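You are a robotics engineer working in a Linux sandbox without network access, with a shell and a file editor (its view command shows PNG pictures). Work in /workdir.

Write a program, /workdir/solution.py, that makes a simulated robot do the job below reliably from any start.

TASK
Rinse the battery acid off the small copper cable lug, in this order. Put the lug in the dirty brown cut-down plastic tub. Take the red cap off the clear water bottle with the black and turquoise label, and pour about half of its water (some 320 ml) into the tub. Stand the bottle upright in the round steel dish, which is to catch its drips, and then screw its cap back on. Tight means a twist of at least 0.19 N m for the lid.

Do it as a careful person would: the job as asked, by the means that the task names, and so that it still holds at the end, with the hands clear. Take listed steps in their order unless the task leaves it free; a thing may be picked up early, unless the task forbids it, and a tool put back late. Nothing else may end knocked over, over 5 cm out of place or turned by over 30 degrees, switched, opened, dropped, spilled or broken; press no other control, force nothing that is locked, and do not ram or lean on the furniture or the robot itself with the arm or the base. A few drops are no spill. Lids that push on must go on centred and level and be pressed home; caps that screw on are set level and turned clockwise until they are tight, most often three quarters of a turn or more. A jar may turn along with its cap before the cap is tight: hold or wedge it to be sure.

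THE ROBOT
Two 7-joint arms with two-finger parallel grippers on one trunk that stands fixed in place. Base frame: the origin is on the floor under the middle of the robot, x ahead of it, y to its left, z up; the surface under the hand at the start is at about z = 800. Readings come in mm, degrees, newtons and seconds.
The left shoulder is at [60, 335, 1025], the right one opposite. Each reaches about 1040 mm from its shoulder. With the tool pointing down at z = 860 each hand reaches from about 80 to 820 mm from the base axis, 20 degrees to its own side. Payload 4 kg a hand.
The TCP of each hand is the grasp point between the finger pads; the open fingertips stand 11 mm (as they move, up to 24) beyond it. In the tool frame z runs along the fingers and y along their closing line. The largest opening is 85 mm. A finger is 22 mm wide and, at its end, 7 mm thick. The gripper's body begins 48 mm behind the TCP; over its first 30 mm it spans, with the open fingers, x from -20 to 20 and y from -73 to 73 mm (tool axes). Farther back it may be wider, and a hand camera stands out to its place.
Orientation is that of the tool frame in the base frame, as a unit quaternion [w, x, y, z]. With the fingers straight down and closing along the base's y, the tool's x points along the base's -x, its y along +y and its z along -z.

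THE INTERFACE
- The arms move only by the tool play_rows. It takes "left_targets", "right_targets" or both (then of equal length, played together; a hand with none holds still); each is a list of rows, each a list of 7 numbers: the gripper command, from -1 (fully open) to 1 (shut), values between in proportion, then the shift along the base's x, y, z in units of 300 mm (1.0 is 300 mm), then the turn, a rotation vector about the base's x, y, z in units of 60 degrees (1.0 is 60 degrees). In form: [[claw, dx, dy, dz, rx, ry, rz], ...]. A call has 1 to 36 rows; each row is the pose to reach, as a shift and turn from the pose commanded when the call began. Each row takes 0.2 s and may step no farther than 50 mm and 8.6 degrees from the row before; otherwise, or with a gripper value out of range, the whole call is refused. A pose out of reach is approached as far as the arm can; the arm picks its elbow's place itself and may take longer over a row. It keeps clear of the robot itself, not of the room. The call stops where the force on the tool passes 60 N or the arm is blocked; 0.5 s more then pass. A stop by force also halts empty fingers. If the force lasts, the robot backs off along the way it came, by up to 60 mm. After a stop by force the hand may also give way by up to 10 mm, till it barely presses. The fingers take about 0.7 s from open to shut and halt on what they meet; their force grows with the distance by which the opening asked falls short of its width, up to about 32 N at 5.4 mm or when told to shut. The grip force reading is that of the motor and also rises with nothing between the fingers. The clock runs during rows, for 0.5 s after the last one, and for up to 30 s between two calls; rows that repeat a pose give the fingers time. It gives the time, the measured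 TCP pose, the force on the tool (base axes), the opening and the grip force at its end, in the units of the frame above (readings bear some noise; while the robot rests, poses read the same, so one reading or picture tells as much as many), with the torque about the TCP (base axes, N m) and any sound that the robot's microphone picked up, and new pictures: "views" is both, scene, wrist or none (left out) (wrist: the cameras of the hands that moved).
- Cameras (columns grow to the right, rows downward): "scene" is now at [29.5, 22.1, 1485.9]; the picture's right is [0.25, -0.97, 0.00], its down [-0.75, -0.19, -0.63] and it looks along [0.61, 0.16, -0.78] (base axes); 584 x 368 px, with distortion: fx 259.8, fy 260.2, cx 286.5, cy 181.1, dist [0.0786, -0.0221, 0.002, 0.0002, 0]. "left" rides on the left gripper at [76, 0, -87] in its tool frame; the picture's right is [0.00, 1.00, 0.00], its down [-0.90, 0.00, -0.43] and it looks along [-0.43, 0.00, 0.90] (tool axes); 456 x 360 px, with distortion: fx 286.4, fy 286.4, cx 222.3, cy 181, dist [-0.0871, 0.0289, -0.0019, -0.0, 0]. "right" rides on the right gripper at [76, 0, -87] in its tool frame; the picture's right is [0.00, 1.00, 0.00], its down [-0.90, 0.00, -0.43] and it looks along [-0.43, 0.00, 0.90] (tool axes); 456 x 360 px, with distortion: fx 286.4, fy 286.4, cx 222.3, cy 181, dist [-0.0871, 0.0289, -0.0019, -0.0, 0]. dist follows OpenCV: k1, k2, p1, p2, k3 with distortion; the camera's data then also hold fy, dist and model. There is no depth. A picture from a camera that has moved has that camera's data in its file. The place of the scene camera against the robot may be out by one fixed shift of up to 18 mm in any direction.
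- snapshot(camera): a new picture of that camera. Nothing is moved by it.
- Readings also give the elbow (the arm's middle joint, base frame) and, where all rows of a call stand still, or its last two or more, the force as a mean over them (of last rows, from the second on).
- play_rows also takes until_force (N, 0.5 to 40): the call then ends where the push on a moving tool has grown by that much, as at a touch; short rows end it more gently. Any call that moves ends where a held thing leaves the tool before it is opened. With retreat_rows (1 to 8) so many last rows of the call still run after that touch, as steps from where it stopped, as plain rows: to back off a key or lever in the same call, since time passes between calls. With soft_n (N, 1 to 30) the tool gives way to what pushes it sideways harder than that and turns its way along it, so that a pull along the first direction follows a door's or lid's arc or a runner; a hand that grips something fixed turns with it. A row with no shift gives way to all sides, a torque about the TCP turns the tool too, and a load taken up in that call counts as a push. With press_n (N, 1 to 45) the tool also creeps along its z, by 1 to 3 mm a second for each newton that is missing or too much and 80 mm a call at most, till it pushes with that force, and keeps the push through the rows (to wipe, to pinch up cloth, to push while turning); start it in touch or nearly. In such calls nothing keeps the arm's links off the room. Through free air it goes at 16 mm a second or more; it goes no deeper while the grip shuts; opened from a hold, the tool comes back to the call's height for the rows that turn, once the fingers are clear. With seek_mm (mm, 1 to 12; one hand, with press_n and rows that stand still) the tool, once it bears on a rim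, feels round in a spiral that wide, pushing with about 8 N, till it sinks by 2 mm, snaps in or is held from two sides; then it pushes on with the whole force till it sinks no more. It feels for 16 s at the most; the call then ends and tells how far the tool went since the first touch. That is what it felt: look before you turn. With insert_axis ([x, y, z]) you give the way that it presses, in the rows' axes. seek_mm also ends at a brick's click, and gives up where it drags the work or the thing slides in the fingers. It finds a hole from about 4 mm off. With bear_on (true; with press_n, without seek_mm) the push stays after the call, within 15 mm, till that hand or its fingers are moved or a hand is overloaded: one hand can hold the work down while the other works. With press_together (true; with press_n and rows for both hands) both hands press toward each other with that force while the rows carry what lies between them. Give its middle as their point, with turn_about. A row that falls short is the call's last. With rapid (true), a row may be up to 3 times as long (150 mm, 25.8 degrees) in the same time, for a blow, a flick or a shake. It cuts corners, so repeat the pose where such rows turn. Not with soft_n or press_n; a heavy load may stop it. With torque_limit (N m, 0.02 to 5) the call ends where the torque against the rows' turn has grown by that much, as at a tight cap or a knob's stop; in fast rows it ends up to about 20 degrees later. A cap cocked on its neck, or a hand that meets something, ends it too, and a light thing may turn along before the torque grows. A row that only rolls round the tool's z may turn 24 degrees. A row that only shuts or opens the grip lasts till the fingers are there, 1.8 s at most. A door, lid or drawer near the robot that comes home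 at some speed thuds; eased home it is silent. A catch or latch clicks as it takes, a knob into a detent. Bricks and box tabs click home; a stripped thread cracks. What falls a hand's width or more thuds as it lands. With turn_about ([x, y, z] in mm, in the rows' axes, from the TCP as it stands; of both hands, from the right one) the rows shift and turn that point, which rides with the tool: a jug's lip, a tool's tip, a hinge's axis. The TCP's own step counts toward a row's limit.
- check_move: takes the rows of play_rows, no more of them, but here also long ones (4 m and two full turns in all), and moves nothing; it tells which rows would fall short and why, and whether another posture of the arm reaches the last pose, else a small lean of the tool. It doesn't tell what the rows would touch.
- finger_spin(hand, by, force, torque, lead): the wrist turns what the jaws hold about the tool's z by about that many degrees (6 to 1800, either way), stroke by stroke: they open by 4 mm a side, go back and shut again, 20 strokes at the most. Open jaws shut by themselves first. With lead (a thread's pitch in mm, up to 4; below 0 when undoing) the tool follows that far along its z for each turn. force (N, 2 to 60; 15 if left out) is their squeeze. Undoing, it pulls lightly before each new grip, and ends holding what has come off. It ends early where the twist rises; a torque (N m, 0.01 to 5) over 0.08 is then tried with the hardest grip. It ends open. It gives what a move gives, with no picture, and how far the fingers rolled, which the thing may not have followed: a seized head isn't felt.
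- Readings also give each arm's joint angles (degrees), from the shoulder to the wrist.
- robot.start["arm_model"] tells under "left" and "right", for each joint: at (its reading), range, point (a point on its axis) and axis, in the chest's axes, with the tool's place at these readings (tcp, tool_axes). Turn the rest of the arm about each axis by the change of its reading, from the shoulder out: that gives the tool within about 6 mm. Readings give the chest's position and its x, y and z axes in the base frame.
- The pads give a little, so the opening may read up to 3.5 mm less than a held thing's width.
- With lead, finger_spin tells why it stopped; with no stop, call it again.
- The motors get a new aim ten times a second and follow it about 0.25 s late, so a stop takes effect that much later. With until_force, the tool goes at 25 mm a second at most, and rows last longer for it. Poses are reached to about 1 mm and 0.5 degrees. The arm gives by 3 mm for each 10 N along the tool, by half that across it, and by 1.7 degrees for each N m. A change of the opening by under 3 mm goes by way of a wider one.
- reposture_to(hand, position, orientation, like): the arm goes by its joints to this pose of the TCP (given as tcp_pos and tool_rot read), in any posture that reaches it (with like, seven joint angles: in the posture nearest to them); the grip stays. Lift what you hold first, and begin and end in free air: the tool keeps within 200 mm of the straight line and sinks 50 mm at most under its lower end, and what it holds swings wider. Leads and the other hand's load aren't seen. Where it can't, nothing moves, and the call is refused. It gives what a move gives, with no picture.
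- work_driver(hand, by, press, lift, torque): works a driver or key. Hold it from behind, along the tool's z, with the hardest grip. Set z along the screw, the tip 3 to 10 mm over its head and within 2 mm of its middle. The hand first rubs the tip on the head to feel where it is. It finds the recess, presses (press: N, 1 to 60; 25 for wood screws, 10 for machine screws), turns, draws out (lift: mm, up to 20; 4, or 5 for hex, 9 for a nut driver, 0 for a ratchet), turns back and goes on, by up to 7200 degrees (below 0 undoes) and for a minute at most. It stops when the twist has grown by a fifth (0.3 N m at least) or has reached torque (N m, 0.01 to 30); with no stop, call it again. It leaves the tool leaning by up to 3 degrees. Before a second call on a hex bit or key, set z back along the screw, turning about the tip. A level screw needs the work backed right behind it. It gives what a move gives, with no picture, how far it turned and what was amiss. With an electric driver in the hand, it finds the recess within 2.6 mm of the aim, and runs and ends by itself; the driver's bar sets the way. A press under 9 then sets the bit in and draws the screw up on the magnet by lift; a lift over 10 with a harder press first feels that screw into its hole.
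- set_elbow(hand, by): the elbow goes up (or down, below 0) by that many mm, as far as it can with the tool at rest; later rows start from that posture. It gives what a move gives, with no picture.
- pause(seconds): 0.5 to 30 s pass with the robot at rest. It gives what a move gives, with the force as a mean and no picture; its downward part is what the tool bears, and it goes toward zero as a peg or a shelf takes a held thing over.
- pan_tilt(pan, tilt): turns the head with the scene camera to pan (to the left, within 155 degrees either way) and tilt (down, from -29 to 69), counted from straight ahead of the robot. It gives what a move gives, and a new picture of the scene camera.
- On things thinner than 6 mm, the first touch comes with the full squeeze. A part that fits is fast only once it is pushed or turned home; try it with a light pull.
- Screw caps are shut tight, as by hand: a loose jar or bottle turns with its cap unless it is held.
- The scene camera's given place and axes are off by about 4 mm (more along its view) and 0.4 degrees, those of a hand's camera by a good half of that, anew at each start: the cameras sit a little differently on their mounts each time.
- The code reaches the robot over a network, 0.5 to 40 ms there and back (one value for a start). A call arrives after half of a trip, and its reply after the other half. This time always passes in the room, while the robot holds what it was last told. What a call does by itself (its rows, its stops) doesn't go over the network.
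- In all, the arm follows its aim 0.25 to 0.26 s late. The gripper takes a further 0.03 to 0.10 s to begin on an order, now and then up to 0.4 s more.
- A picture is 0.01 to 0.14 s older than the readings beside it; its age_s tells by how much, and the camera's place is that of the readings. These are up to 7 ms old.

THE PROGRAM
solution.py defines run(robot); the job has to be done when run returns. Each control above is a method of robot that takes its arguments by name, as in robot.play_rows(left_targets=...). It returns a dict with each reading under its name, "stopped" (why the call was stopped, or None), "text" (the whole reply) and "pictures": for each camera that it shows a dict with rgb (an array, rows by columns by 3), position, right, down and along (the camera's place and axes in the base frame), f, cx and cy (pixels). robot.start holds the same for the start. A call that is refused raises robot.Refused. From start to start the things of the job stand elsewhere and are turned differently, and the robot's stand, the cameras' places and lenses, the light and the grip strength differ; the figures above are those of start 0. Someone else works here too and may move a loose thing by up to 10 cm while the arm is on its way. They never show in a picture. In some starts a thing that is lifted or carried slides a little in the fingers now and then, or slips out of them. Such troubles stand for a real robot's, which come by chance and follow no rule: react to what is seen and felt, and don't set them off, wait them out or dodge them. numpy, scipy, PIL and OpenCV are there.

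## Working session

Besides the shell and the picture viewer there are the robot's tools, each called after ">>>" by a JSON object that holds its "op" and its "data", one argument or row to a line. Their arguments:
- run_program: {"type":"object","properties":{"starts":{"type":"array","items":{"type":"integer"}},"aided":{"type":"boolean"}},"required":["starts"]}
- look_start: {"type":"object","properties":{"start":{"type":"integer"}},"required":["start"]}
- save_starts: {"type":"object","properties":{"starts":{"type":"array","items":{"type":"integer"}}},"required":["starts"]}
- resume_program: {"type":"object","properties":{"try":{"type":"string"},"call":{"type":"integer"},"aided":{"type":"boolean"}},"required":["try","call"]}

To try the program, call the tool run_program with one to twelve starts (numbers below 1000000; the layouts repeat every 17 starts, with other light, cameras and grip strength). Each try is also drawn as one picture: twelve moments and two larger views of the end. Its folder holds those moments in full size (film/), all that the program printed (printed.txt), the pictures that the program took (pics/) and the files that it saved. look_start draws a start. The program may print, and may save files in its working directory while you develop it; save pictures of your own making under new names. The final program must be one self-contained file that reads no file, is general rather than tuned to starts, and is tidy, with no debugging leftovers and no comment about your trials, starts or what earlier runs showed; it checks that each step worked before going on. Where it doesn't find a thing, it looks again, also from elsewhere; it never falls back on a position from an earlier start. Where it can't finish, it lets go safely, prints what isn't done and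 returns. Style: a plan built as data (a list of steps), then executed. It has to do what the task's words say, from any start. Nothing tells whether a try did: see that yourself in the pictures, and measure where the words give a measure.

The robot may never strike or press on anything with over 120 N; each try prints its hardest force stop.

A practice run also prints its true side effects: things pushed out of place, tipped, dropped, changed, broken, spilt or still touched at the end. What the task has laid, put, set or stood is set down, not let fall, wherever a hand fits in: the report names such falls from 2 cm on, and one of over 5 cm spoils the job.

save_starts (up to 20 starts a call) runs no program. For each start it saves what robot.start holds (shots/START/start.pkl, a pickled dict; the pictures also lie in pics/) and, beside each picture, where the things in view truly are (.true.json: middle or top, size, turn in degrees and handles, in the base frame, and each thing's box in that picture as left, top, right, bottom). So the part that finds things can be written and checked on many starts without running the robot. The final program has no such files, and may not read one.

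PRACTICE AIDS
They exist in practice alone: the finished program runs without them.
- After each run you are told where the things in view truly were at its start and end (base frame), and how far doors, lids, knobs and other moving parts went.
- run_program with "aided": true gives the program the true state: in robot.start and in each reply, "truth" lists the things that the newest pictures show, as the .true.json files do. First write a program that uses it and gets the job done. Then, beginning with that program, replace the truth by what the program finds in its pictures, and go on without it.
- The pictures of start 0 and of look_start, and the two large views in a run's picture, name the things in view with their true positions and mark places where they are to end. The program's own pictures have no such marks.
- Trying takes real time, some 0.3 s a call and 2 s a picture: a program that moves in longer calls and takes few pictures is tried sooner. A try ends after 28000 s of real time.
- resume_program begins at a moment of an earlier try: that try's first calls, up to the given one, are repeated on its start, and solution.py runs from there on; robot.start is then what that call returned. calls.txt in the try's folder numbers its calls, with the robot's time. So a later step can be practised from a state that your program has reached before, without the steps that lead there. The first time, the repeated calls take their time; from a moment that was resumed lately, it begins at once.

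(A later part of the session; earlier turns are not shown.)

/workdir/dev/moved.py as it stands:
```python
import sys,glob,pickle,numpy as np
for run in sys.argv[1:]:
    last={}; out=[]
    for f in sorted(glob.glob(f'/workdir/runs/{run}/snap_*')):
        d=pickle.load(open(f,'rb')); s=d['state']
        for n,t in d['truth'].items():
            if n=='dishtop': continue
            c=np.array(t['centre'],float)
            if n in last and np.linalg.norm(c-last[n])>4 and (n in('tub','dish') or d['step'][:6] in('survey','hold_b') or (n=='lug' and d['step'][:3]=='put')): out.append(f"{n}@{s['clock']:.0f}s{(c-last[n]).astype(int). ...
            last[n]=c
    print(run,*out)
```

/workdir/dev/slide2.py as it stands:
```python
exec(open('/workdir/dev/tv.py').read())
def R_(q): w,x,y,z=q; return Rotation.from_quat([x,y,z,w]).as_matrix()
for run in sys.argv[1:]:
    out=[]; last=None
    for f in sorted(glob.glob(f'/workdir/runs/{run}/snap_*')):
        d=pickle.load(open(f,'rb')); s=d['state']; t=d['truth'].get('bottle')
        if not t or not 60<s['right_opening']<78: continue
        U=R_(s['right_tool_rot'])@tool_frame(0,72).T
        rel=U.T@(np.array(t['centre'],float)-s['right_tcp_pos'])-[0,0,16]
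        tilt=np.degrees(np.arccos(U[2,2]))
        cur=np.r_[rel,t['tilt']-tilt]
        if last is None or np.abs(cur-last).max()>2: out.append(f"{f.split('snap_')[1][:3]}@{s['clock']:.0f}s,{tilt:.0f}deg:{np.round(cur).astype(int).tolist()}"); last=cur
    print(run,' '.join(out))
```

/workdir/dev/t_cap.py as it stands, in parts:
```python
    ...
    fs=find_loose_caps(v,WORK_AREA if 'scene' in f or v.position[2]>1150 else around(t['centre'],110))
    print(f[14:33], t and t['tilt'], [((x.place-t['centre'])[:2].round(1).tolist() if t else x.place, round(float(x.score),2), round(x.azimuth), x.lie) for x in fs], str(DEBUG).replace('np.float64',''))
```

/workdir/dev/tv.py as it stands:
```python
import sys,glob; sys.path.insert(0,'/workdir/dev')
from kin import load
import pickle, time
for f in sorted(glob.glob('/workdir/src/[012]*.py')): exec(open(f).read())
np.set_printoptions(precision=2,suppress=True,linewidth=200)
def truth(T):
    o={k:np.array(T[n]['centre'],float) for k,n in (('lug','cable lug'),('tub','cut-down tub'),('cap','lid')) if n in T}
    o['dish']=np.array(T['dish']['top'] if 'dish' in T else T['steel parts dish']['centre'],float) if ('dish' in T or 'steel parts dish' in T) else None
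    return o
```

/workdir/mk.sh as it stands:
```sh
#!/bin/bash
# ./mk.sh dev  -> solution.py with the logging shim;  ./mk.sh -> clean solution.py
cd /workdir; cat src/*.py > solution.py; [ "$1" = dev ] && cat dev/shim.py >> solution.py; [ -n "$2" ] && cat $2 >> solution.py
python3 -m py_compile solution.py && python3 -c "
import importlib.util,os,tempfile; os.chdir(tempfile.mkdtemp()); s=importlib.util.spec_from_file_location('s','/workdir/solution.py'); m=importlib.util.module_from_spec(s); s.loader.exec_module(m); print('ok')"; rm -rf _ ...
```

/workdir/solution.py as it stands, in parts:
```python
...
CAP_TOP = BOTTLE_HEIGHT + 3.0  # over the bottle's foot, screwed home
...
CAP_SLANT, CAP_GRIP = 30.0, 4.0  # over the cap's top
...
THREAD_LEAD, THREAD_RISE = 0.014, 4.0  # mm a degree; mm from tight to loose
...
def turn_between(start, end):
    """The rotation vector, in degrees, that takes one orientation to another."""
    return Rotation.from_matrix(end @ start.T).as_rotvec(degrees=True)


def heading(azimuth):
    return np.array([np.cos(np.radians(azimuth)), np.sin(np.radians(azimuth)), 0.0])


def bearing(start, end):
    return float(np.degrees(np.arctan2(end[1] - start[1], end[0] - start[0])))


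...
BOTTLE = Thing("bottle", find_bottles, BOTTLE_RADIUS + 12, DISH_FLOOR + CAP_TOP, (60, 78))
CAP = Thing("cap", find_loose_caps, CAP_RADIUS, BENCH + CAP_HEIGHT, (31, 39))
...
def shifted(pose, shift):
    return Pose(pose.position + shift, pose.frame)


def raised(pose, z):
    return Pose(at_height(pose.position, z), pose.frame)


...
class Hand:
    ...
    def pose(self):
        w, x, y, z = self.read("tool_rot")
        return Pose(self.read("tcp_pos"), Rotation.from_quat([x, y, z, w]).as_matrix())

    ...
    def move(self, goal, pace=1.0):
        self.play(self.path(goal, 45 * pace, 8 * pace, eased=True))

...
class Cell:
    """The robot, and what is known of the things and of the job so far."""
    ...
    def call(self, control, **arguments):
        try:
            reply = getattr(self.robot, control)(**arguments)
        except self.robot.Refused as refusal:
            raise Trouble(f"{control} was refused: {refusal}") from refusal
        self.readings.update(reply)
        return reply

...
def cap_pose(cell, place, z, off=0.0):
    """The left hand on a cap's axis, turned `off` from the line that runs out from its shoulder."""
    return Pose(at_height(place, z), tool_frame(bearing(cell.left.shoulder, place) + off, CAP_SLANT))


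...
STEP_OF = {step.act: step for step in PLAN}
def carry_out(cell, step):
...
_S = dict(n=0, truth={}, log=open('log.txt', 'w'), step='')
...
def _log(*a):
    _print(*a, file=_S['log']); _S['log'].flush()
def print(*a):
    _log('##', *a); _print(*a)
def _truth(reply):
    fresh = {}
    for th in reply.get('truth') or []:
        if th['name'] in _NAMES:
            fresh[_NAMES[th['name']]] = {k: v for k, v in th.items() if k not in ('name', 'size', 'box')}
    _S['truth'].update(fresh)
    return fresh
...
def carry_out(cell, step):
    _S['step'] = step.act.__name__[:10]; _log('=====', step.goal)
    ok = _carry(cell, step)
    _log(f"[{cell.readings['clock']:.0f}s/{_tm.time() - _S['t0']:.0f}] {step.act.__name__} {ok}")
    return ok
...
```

>>> {"op": "run_program", "data": {
  "starts": [2,6,7,10,13,14,15,16],
  "aided": true
}}

```text
start 2: the program ran to its end; ended at 474 s after 270 calls; force stops 0; side effects: battery water/cap on the floor; picture: runs/015_start2/film.png
truly, at the start (base frame, mm): cable lug middle [407.0, -317.0, 805.0], turned 176.0 degrees; cut-down tub middle [427.0, -41.0, 837.0], turned 105.0 degrees; deionised water bottle middle [469.0, 171.0, 921.0], turned -103.0 degrees; dish top [712.0, 148.0, 814.0], turned 100.0 degrees; lid middle [469.0, 171.0, 1035.0], turned -103.0 degrees
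truly, at the end (base frame, mm): cut-down tub middle [428.0, -42.0, 837.0], turned 105.0 degrees; deionised water bottle middle [718.0, 148.0, 935.0], turned -138.0 degrees; dish top [712.0, 148.0, 814.0], turned 99.0 degrees; scrap of emery cloth middle [712.0, -365.0, 806.0], its own corners [[696.0, -322.0, 805.0], [692.0, -407.0, 807.0], [729.0, -408.0, 806.0], [732.0, -324.0, 807.0]], 94% lying open; starter armature middle [791.0, -260.0, 834.0], turned -131.0 degrees; shift fork middle [817.0, -239.0, 868.0], turned to -0.0 degrees (shut 0.0, open 22.0); taped carton middle [755.0, -137.0, 818.0], turned -89.0 degrees; solenoid plunger middle [771.0, -355.0, 813.0], turned -80.0 degrees; centre plate middle [807.0, -241.0, 839.0], turned to 0.0 degrees (shut 0.0, open 360.0)
truly, parts that move: centre plate turns from 0 (shut) to 360 (open) degrees: 0 at the start, 0 to 0 on the way, 0 at the end; shift fork turns from 0 (shut) to 22 (open) degrees: -0 at the start, -0 to -0 on the way, -0 at the end; drive pinion slides from 0 (shut) to 15 (open) mm: -0 at the start, -0 to -0 on the way, -0 at the end; tester switch turns from -18 (shut) to 18 (open) degrees: -17.9 at the start, -17.9 to -17.9 on the way, -17.9 at the end; growler switch turns from -18 (shut) to 18 (open) degrees: -17.9 at the start, -17.9 to -17.9 on the way, -17.9 at the end; spray trigger turns from 0 (shut) to 16 (open) degrees: -0 at the start, -0 to -0 on the way, -0 at the end
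About 307 ml are in the tub.
Tried to set the cap on the neck, but the cap slipped out of the fingers.
Tried to pick up the cap, but the cap is nowhere to be seen.
Tried to pick up the cap, but the cap is nowhere to be seen.
Tried to pick up the cap, but the cap is nowhere to be seen.
Tried to pick up the cap, but the cap is nowhere to be seen.
Not done: set the cap on the neck; screw the cap tight; take the hands away.

start 6: the program ran to its end; ended at 288 s after 176 calls; force stops 0; side effects: none; picture: runs/015_start6/film.png
truly, at the start (base frame, mm): cable lug middle [469.0, -436.0, 805.0], turned -78.0 degrees; cut-down tub middle [518.0, -128.0, 837.0], turned 165.0 degrees; deionised water bottle middle [437.0, 363.0, 921.0], turned -131.0 degrees; dish top [655.0, 178.0, 814.0], turned 102.0 degrees; lid middle [437.0, 363.0, 1035.0], turned -131.0 degrees; tester switch middle [668.0, 282.0, 824.0], turned to -17.9 degrees (shut -18.0, open 18.0)
truly, at the end (base frame, mm): cut-down tub middle [519.0, -130.0, 837.0], turned 164.0 degrees; deionised water bottle middle [660.0, 176.0, 935.0], turned -136.0 degrees; dish top [655.0, 178.0, 814.0], turned 102.0 degrees; lid middle [660.0, 176.0, 1049.0], turned -168.0 degrees; starter armature middle [741.0, -310.0, 834.0], turned -131.0 degrees; scrap of emery cloth middle [662.0, -415.0, 806.0], its own corners [[646.0, -372.0, 805.0], [642.0, -457.0, 807.0], [679.0, -458.0, 806.0], [682.0, -374.0, 807.0]], 94% lying open; taped carton middle [705.0, -187.0, 818.0], turned -89.0 degrees; shift fork middle [767.0, -288.0, 868.0], turned to -0.0 degrees (shut 0.0, open 22.0); centre plate middle [757.0, -291.0, 839.0], turned to 0.0 degrees (shut 0.0, open 360.0); tester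 switch middle [668.0, 282.0, 824.0], turned to -17.9 degrees (shut -18.0, open 18.0); steel parts dish middle [655.0, 178.0, 821.0], turned 102.0 degrees; solenoid plunger middle [722.0, -405.0, 813.0], turned -80.0 degrees; drive pinion middle [777.0, -267.0, 834.0], slid to -0.0 (shut 0.0, open 15.0)
truly, parts that move: tester switch turns from -18 (shut) to 18 (open) degrees: -17.9 at the start, -17.9 to -17.9 on the way, -17.9 at the end; shift fork turns from 0 (shut) to 22 (open) degrees: -0 at the start, -0 to -0 on the way, -0 at the end; centre plate turns from 0 (shut) to 360 (open) degrees: 0 at the start, 0 to 0 on the way, 0 at the end; drive pinion slides from 0 (shut) to 15 (open) mm: -0 at the start, -0 to -0 on the way, -0 at the end; plier handle turns from 0 (shut) to 42 (open) degrees: 24.1 at the start, 24.1 to 24.1 on the way, 24.1 at the end; growler switch turns from -18 (shut) to 18 (open) degrees: -17.9 at the start, -17.9 to -17.9 on the way, -17.9 at the end; vice jaw slides from 0 (shut) to 80 (open) mm: 0 at the start, 0 to 0 on the way, 0 at the end
About 325 ml are in the tub.
The cap took 264 degrees and a twist of 0.49 N m.
The job is done.

start 7: the program ran to its end; ended at 304 s after 178 calls; force stops 0; side effects: none; picture: runs/015_start7/film.png
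truly, at the start (base frame, mm): cable lug middle [360.0, -52.0, 805.0], turned 112.0 degrees; cut-down tub middle [465.0, -331.0, 837.0], turned 51.0 degrees; deionised water bottle middle [448.0, 395.0, 921.0], turned -172.0 degrees; dish top [623.0, 40.0, 815.0], turned -34.0 degrees; lid middle [448.0, 395.0, 1035.0], turned -172.0 degrees
truly, at the end (base frame, mm): cut-down tub middle [465.0, -331.0, 837.0], turned 51.0 degrees; deionised water bottle middle [619.0, 41.0, 936.0], turned 177.0 degrees; lid middle [617.0, 42.0, 1050.0], turned 141.0 degrees; scrap of emery cloth middle [662.0, -415.0, 806.0], its own corners [[646.0, -372.0, 805.0], [642.0, -457.0, 807.0], [679.0, -458.0, 806.0], [682.0, -374.0, 807.0]], 94% lying open; starter armature middle [741.0, -310.0, 834.0], turned -131.0 degrees; shift fork middle [767.0, -288.0, 868.0], turned to -0.0 degrees (shut 0.0, open 22.0); taped carton middle [705.0, -187.0, 818.0], turned -89.0 degrees; centre plate middle [757.0, -291.0, 839.0], turned to 0.0 degrees (shut 0.0, open 360.0); steel parts dish middle [623.0, 41.0, 822.0], turned -34.0 degrees; solenoid plunger middle [722.0, -405.0, 813.0], turned -80.0 degrees; carbon brush middle [690.0, -472.0, 811.0], turned 10.0 degrees; drive pinion middle [777.0, -267.0, 834.0], slid to -0.0 (shut 0.0, open 15.0); carbon brush middle [678.0, -508.0, 811.0], turned -80.0 degrees; rubber ring middle [772.0, -383.0, 806.0], turned -90.0 degrees
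truly, parts that move: centre plate turns from 0 (shut) to 360 (open) degrees: 0 at the start, 0 to 0 on the way, 0 at the end; drive pinion slides from 0 (shut) to 15 (open) mm: -0 at the start, -0 to -0 on the way, -0 at the end; tester switch turns from -18 (shut) to 18 (open) degrees: -17.9 at the start, -17.9 to -17.9 on the way, -17.9 at the end; vice jaw slides from 0 (shut) to 80 (open) mm: 0 at the start, 0 to 0 on the way, 0 at the end; shift fork turns from 0 (shut) to 22 (open) degrees: -0 at the start, -0 to -0 on the way, -0 at the end; growler switch turns from -18 (shut) to 18 (open) degrees: -17.9 at the start, -17.9 to -17.9 on the way, -17.9 at the end
About 305 ml are in the tub.
The cap took 264 degrees and a twist of 0.61 N m.
The job is done.

start 10: the program ran to its end; ended at 282 s after 174 calls; force stops 0; side effects: none; picture: runs/015_start10/film.png
truly, at the start (base frame, mm): cable lug middle [462.0, -367.0, 805.0], turned -41.0 degrees; cut-down tub middle [533.0, 68.0, 837.0], turned -101.0 degrees; deionised water bottle middle [427.0, 232.0, 921.0], turned 32.0 degrees; dish top [721.0, 177.0, 814.0], turned -50.0 degrees; lid middle [427.0, 232.0, 1035.0], turned 32.0 degrees
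truly, at the end (base frame, mm): cut-down tub middle [535.0, 67.0, 837.0], turned -102.0 degrees; deionised water bottle middle [720.0, 178.0, 936.0], turned 12.0 degrees; dish top [721.0, 177.0, 814.0], turned -50.0 degrees; lid middle [719.0, 179.0, 1050.0], turned 13.0 degrees; steel parts dish middle [721.0, 177.0, 821.0], turned -50.0 degrees; scrap of emery cloth middle [762.0, -315.0, 806.0], its own corners [[746.0, -272.0, 805.0], [742.0, -357.0, 807.0], [779.0, -358.0, 806.0], [782.0, -274.0, 807.0]], 94% lying open; tester switch middle [768.0, 382.0, 824.0], turned to -17.9 degrees (shut -18.0, open 18.0)
truly, parts that move: tester switch turns from -18 (shut) to 18 (open) degrees: -17.9 at the start, -17.9 to -17.9 on the way, -17.9 at the end; growler switch turns from -18 (shut) to 18 (open) degrees: -17.9 at the start, -17.9 to -17.9 on the way, -17.9 at the end; drive pinion slides from 0 (shut) to 15 (open) mm: -0 at the start, -0 to -0 on the way, -0 at the end; shift fork turns from 0 (shut) to 22 (open) degrees: -0 at the start, -0 to -0 on the way, -0 at the end; centre plate turns from 0 (shut) to 360 (open) degrees: 0 at the start, 0 to 0 on the way, 0 at the end
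About 324 ml are in the tub.
The cap took 265 degrees and a twist of 0.52 N m.
The job is done.

start 13: the program ran to its end; ended at 308 s after 180 calls; force stops 0; side effects: none; picture: runs/015_start13/film.png
truly, at the start (base frame, mm): cable lug middle [502.0, 39.0, 805.0], turned 71.0 degrees; cut-down tub middle [577.0, -142.0, 837.0], turned 170.0 degrees; deionised water bottle middle [479.0, 337.0, 921.0], turned -68.0 degrees; dish top [652.0, 255.0, 814.0], turned 19.0 degrees; lid middle [479.0, 337.0, 1035.0], turned -68.0 degrees
truly, at the end (base frame, mm): cut-down tub middle [576.0, -140.0, 837.0], turned 171.0 degrees; deionised water bottle middle [656.0, 256.0, 935.0], turned -71.0 degrees; dish top [652.0, 255.0, 814.0], turned 19.0 degrees; lid middle [656.0, 256.0, 1049.0], turned -95.0 degrees; scrap of emery cloth middle [712.0, -365.0, 806.0], its own corners [[696.0, -322.0, 805.0], [692.0, -407.0, 807.0], [729.0, -408.0, 806.0], [732.0, -324.0, 807.0]], 94% lying open; steel parts dish middle [652.0, 255.0, 821.0], turned 19.0 degrees; starter armature middle [791.0, -260.0, 834.0], turned -131.0 degrees; tester switch middle [718.0, 332.0, 824.0], turned to -17.9 degrees (shut -18.0, open 18.0); carbon brush middle [740.0, -422.0, 811.0], turned 10.0 degrees; shift fork middle [817.0, -239.0, 868.0], turned to -0.0 degrees (shut 0.0, open 22.0); taped carton middle [755.0, -137.0, 818.0], turned -89.0 degrees; solenoid plunger middle [771.0, -355.0, 813.0], turned -80.0 degrees; carbon brush middle [728.0, -458.0, 811.0], turned -80.0 degrees; centre plate middle [807.0, -241.0, 839.0], turned to 0.0 degrees (shut 0.0, open 360.0)
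truly, parts that move: shift fork turns from 0 (shut) to 22 (open) degrees: -0 at the start, -0 to -0 on the way, -0 at the end; centre plate turns from 0 (shut) to 360 (open) degrees: 0 at the start, 0 to 0 on the way, 0 at the end; drive pinion slides from 0 (shut) to 15 (open) mm: -0 at the start, -0 to -0 on the way, -0 at the end; tester switch turns from -18 (shut) to 18 (open) degrees: -17.9 at the start, -17.9 to -17.9 on the way, -17.9 at the end; growler switch turns from -18 (shut) to 18 (open) degrees: -17.9 at the start, -17.9 to -17.9 on the way, -17.9 at the end
About 322 ml are in the tub.
The cap took 261 degrees and a twist of 0.69 N m.
The job is done.

start 14: the program ran to its end; ended at 286 s after 179 calls; force stops 0; side effects: none; picture: runs/015_start14/film.png
truly, at the start (base frame, mm): cable lug middle [389.0, 57.0, 805.0], turned 42.0 degrees; cut-down tub middle [496.0, -33.0, 837.0], turned 21.0 degrees; deionised water bottle middle [372.0, 371.0, 921.0], turned -60.0 degrees; dish top [604.0, 228.0, 814.0], turned 111.0 degrees; lid middle [372.0, 371.0, 1035.0], turned -60.0 degrees; steel parts dish middle [604.0, 228.0, 821.0], turned 111.0 degrees; tester switch middle [668.0, 382.0, 824.0], turned to -17.9 degrees (shut -18.0, open 18.0)
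truly, at the end (base frame, mm): cut-down tub middle [495.0, -32.0, 837.0], turned 21.0 degrees; deionised water bottle middle [604.0, 231.0, 935.0], turned -70.0 degrees; dish top [604.0, 228.0, 814.0], turned 111.0 degrees; lid middle [604.0, 231.0, 1049.0], turned -97.0 degrees; scrap of emery cloth middle [662.0, -315.0, 806.0], its own corners [[646.0, -272.0, 805.0], [642.0, -357.0, 807.0], [679.0, -358.0, 806.0], [682.0, -274.0, 807.0]], 94% lying open; starter armature middle [741.0, -210.0, 834.0], turned -131.0 degrees; carbon brush middle [690.0, -372.0, 811.0], turned 10.0 degrees; carbon brush middle [678.0, -408.0, 811.0], turned -80.0 degrees; solenoid plunger middle [722.0, -305.0, 813.0], turned -80.0 degrees; shift fork middle [767.0, -188.0, 868.0], turned to -0.0 degrees (shut 0.0, open 22.0); steel parts dish middle [604.0, 228.0, 821.0], turned 111.0 degrees; centre plate middle [757.0, -191.0, 839.0], turned to 0.0 degrees (shut 0.0, open 360.0); keeper sleeve middle [708.0, -448.0, 813.0], turned -90.0 degrees; taped carton middle [705.0, -87.0, 818.0], turned -89.0 degrees; tester switch middle [668.0, 382.0, 824.0], turned to -17.9 degrees (shut -18.0, open 18.0); rubber ring middle [772.0, -283.0, 806.0], turned -90.0 degrees
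truly, parts that move: tester switch turns from -18 (shut) to 18 (open) degrees: -17.9 at the start, -17.9 to -17.9 on the way, -17.9 at the end; shift fork turns from 0 (shut) to 22 (open) degrees: -0 at the start, -0 to -0 on the way, -0 at the end; centre plate turns from 0 (shut) to 360 (open) degrees: 0 at the start, 0 to 0 on the way, 0 at the end; drive pinion slides from 0 (shut) to 15 (open) mm: -0 at the start, -0 to -0 on the way, -0 at the end; growler switch turns from -18 (shut) to 18 (open) degrees: -17.9 at the start, -17.9 to -17.9 on the way, -17.9 at the end
About 322 ml are in the tub.
The cap took 264 degrees and a twist of 0.41 N m.
The job is done.

start 15: the program ran to its end; ended at 282 s after 176 calls; force stops 0; side effects: none; picture: runs/015_start15/film.png
truly, at the start (base frame, mm): cable lug middle [593.0, -66.0, 805.0], turned -124.0 degrees; cut-down tub middle [490.0, 47.0, 837.0], turned 150.0 degrees; deionised water bottle middle [459.0, 225.0, 921.0], turned -105.0 degrees; dish top [708.0, 212.0, 814.0], turned -40.0 degrees; lid middle [459.0, 225.0, 1035.0], turned -105.0 degrees
truly, at the end (base frame, mm): cut-down tub middle [491.0, 46.0, 837.0], turned 150.0 degrees; deionised water bottle middle [711.0, 212.0, 935.0], turned -134.0 degrees; dish top [708.0, 212.0, 814.0], turned -40.0 degrees; lid middle [711.0, 212.0, 1049.0], turned -125.0 degrees; steel parts dish middle [708.0, 212.0, 821.0], turned -40.0 degrees; scrap of emery cloth middle [762.0, -315.0, 806.0], its own corners [[746.0, -272.0, 805.0], [742.0, -357.0, 807.0], [779.0, -358.0, 806.0], [782.0, -274.0, 807.0]], 94% lying open; tester switch middle [768.0, 382.0, 824.0], turned to -17.9 degrees (shut -18.0, open 18.0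)
truly, parts that move: centre plate turns from 0 (shut) to 360 (open) degrees: 0 at the start, 0 to 0 on the way, 0 at the end; drive pinion slides from 0 (shut) to 15 (open) mm: -0 at the start, -0 to -0 on the way, -0 at the end; shift fork turns from 0 (shut) to 22 (open) degrees: -0 at the start, -0 to -0 on the way, -0 at the end; tester switch turns from -18 (shut) to 18 (open) degrees: -17.9 at the start, -17.9 to -17.9 on the way, -17.9 at the end; growler switch turns from -18 (shut) to 18 (open) degrees: -17.9 at the start, -17.9 to -17.9 on the way, -17.9 at the end
About 317 ml are in the tub.
The cap took 265 degrees and a twist of 0.64 N m.
The job is done.

start 16: the program ran to its end; ended at 290 s after 179 calls; force stops 0; side effects: none; picture: runs/015_start16/film.png
truly, at the start (base frame, mm): cable lug middle [591.0, -279.0, 805.0], turned -172.0 degrees; cut-down tub middle [423.0, 149.0, 837.0], turned -167.0 degrees; deionised water bottle middle [547.0, 401.0, 921.0], turned -24.0 degrees; dish top [653.0, 138.0, 814.0], turned 97.0 degrees; lid middle [547.0, 401.0, 1035.0], turned -24.0 degrees; steel parts dish middle [653.0, 138.0, 821.0], turned 97.0 degrees
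truly, at the end (base frame, mm): cut-down tub middle [422.0, 150.0, 837.0], turned -167.0 degrees; deionised water bottle middle [653.0, 142.0, 935.0], turned -36.0 degrees; dish top [653.0, 138.0, 814.0], turned 97.0 degrees; lid middle [653.0, 142.0, 1049.0], turned -71.0 degrees; scrap of emery cloth middle [712.0, -315.0, 806.0], its own corners [[696.0, -272.0, 805.0], [692.0, -357.0, 807.0], [729.0, -358.0, 806.0], [732.0, -274.0, 807.0]], 94% lying open; steel parts dish middle [653.0, 138.0, 821.0], turned 97.0 degrees; carbon brush middle [740.0, -372.0, 811.0], turned 10.0 degrees; starter armature middle [791.0, -210.0, 834.0], turned -131.0 degrees; carbon brush middle [728.0, -408.0, 811.0], turned -80.0 degrees; solenoid plunger middle [771.0, -305.0, 813.0], turned -80.0 degrees; shift fork middle [817.0, -189.0, 868.0], turned to -0.0 degrees (shut 0.0, open 22.0)
truly, parts that move: shift fork turns from 0 (shut) to 22 (open) degrees: -0 at the start, -0 to -0 on the way, -0 at the end; centre plate turns from 0 (shut) to 360 (open) degrees: 0 at the start, 0 to 0 on the way, 0 at the end; drive pinion slides from 0 (shut) to 15 (open) mm: -0 at the start, -0 to -0 on the way, -0 at the end; tester switch turns from -18 (shut) to 18 (open) degrees: -17.9 at the start, -17.9 to -17.9 on the way, -17.9 at the end; growler switch turns from -18 (shut) to 18 (open) degrees: -17.9 at the start, -17.9 to -17.9 on the way, -17.9 at the end; spray trigger turns from 0 (shut) to 16 (open) degrees: -0 at the start, -0 to -0 on the way, -0 at the end
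About 348 ml are in the tub.
The cap took 265 degrees and a twist of 0.66 N m.
The job is done.
```

```bash
cd /workdir; F='s/ F\[[^]]*\] T\[[^]]*\]//; s/np.float64//g; s/; (tub|dish|lug)[^;]*//g; s/ e\[[^]]*\]//; s/ +/ /g'; grep -B14 -A10 -m1 'slipped' runs/015_start2/log.txt | sed -E "$F" | cut -c1-190; python3 dev/slide2.py 015_start{2,6,7,10,13,14,15,16}; python3 dev/moved.py 015_start{13,14,15,16}
```

```text
 223.0 snap 31 left lug [436. -38. 809.] y-141.0 t0; bottle [718. 149. 935.] y-138.0 t0; lid [510. 401. 811.] y136.0 t0
 spot cap (array([510.6, 401.7, 814. ]), 0.74, -127, 'upright') ERR [0.6 0.7] shift [1.1 0.4 0.6]
 224.1 play_r l 2 p[510.5 400.6 886. ] w50.5/0 q[-27 24 -2 120 -55 30 104]
 225.3 play_r l 3 p[509.7 400.8 852.3] w50.5/0 q[-31 29 -7 122 -62 24 114]
 226.2 play_r l 2 p[510.5 401.7 852.1] w50.5/0 q[-31 29 -7 122 -62 24 114]
 228.2 play_r l 7 {'until_force': 3} p[510.3 400.7 826.4] w50.5/0 q[-34 33 -12 123 -69 20 122]
 229.3 play_r l 1 p[511. 401.1 826.5] w34.5/30 q[-34 33 -12 123 -70 20 122]
 230.7 play_r l 4 p[510.3 400.9 885.9] w34.5/30 q[-28 24 -3 121 -54 29 104]
[231s/643] pick_up_cap True
===== set the cap on the neck
 232.8 play_r l 8 p[ 510.9 401. 1118. ] w34.5/29 q[-20 6 6 95 -28 65 66]
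 235.3 play_r l 10 p[ 670.6 176.1 1118.6] w0.0/16 q[14 23 1 72 -4 56 6]
 > heard: thud, thud, thud, thud
 > stopped in row 10 (left hand): the held thing left the tool; the commanded pose is now the measured one
## Tried to set the cap on the neck, but the cap slipped out of the fingers.
===== pick up the cap
 236.7 play_r l 1 p[ 670.7 178.8 1118.8] w49.8/0 q[13 23 1 72 -4 56 6]
 238.3 play_r l 5 p[ 578.3 202.3 1209.6] w49.8/0 q[15 9 2 74 -1 67 2]
 238.3 snap 32 left lug [436. -38. 809.] y-141.0 t0; bottle [718. 149. 935.] y-138.0 t0
 spot cap None ERR None shift [1.1 0.4 0.6]
 241.4 play_r l 12 p[ 398.8 502.9 1209.4] w49.8/0 q[ -2 -13 19 95 6 68 -4]
 242.7 snap 33 scene tub [428. -42. 837.] y105.0 t0; bottle [718. 149. 935.] y-138.0 t0
 244.4 snap 34 scene tub [428. -42. 837.] y105.0 t0; bottle [718. 149. 935.] y-138.0 t0
 247.2 play_r l 11 p[ 585.9 240.4 1209.9] w49.8/0 q[12 9 3 74 -1 67 2]
 247.2 snap 35 left tub [428. -42. 837.] y105.0 t0; bottle [718. 149. 935.] y-138.0 t0
015_start2 014@81s,0deg:[0, 0, 0, 0]
015_start6 014@83s,0deg:[0, -1, 0, 0] 021@190s,1deg:[-2, 0, -7, 1] 029@213s,0deg:[1, 0, -1, 0]
015_start7 014@82s,0deg:[0, 0, 1, 0] 019@161s,60deg:[0, 0, -2, 0] 029@219s,0deg:[2, 0, 0, 1]
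015_start10 014@86s,0deg:[0, 0, -1, 0] 023@193s,1deg:[-2, 0, -1, 0] 029@210s,0deg:[2, 0, 1, 0]
015_start13 014@79s,0deg:[0, 0, -1, 0]
015_start14 014@80s,0deg:[2, 0, -1, 0]
015_start15 014@80s,0deg:[0, 0, 0, 0]
015_start16 014@81s,0deg:[-1, 0, -1, 0]
015_start13 lug@33s[68, -180, 97] lug@44s[-3, -2, -93]
015_start14 lug@34s[99, -94, 96] lug@45s[-3, -1, -92]
015_start15 lug@34s[-100, 116, 96] lug@44s[2, 0, -92]
015_start16 lug@37s[-163, 438, 96] lug@48s[-2, -1, -92]
```

View /workdir/runs/015_start2/film.png

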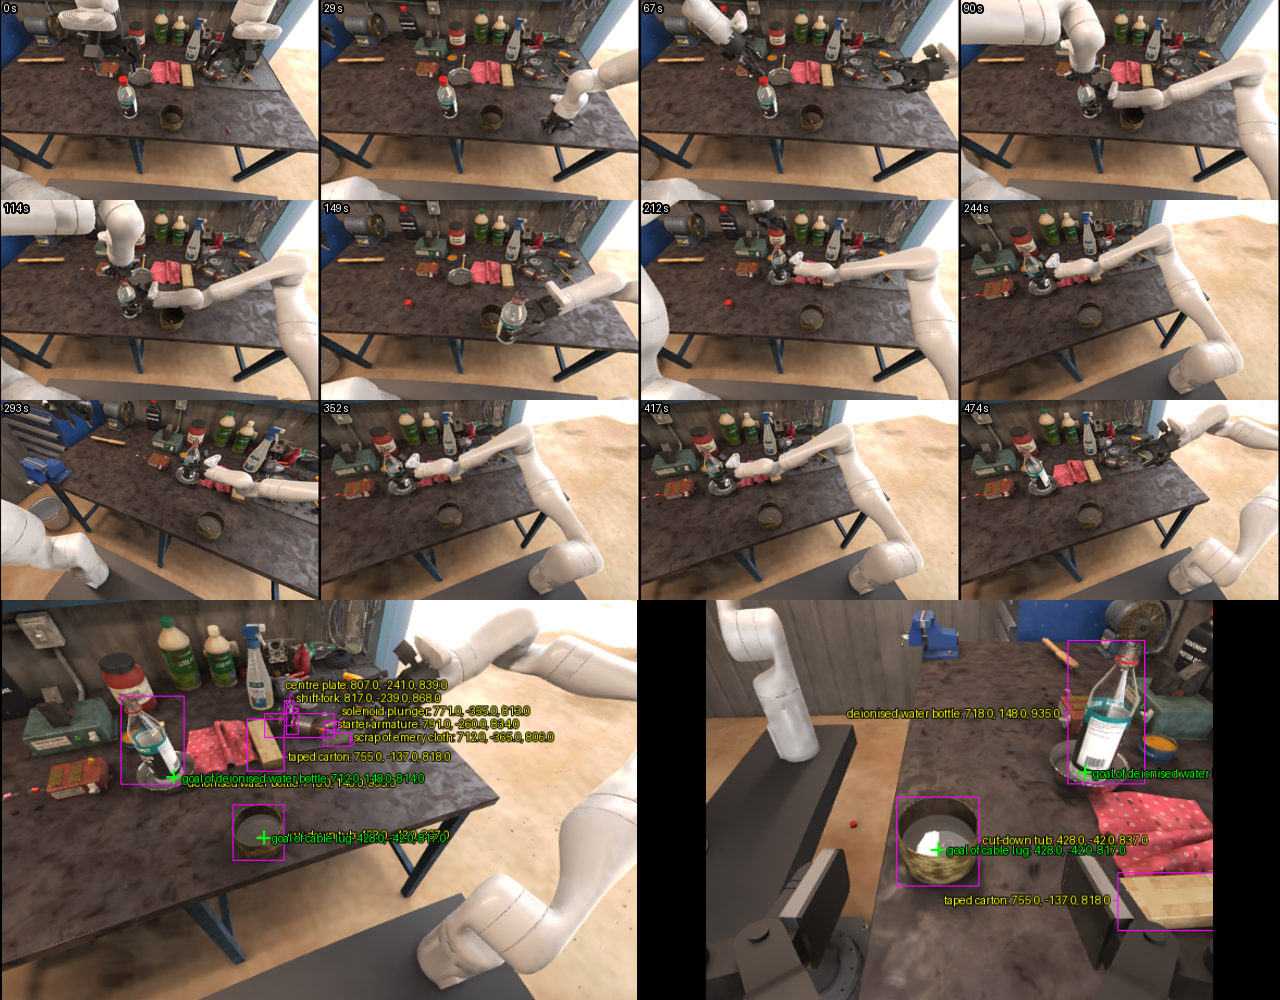

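```bash
cd /workdir && cat > dev/x_drop.py <<'EOF'


# ---- DEV: drop the cap at points along its way and recover it
def run(robot):
    _S['t0'] = _tm.time(); _truth(robot.start); cell = Cell(robot); hand = cell.left
    rng = np.random.default_rng(int(abs(robot.start['left_tcp_pos'][1] * 10 + robot.start['pictures']['scene']['f'] * 1000)))
    try:
        for act in (survey, hold_bottle, unscrew_cap, set_cap_aside, lift_bottle, stand_bottle_in_dish, hold_bottle, pick_up_cap):
            if not carry_out(cell, STEP_OF[act]): return print('early end')
        for n in range(3):
            seated = cell.ground + CAP_TOP + THREAD_RISE + CAP_GRIP
            over = cap_pose(cell, cell.places[BOTTLE], seated + 50)
            beside = shifted(over, -38 * heading(bearing(hand.shoulder, over.position)))
            hand.move(raised(hand.aim, seated + 50))
            path = hand.path(beside, 45, 8, eased=True); k = int(rng.integers(1, len(path)))
            path += [path[-1]] * 5
            rows = [[1.0 if i < k else 0.05, *(p.position - hand.aim.position) / 300, *turn_between(hand.aim.frame, p.frame) / 60] for i, p in enumerate(path[:k + 5])]
            at = path[min(k + 1, len(path) - 1)].position
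            cell.call('play_rows', left_targets=np.array(rows).tolist()); hand.aim = hand.pose; hand.load = None; hand.claw = 0.05
            cell.places[CAP] = hand.pose.position; cell.call('pause', seconds=3)
            _S['truth'].pop('lid', None); first = []
            old = _S['truth']
            class Spy(dict):
                def update(s, d):
                    if 'lid' in d and not first: first.append(d['lid'])
                    dict.update(s, d)
            _S['truth'] = Spy(old); t0 = cell.readings['clock']
            ok = carry_out(cell, STEP_OF[pick_up_cap]._replace(tries=2))
            print('DROP', at[:2].round(), 'bottle', cell.places[BOTTLE][:2].round(), '->', first and (first[0]['centre'], first[0].get('tilt')), ok, round(cell.readings['clock'] - t0))
            if not ok: return
    except Exception:
        _log(_tb.format_exc()); raise
EOF
./mk.sh dev dev/x_drop.py; cp solution.py /tmp/x.py
```

```text
ok
```

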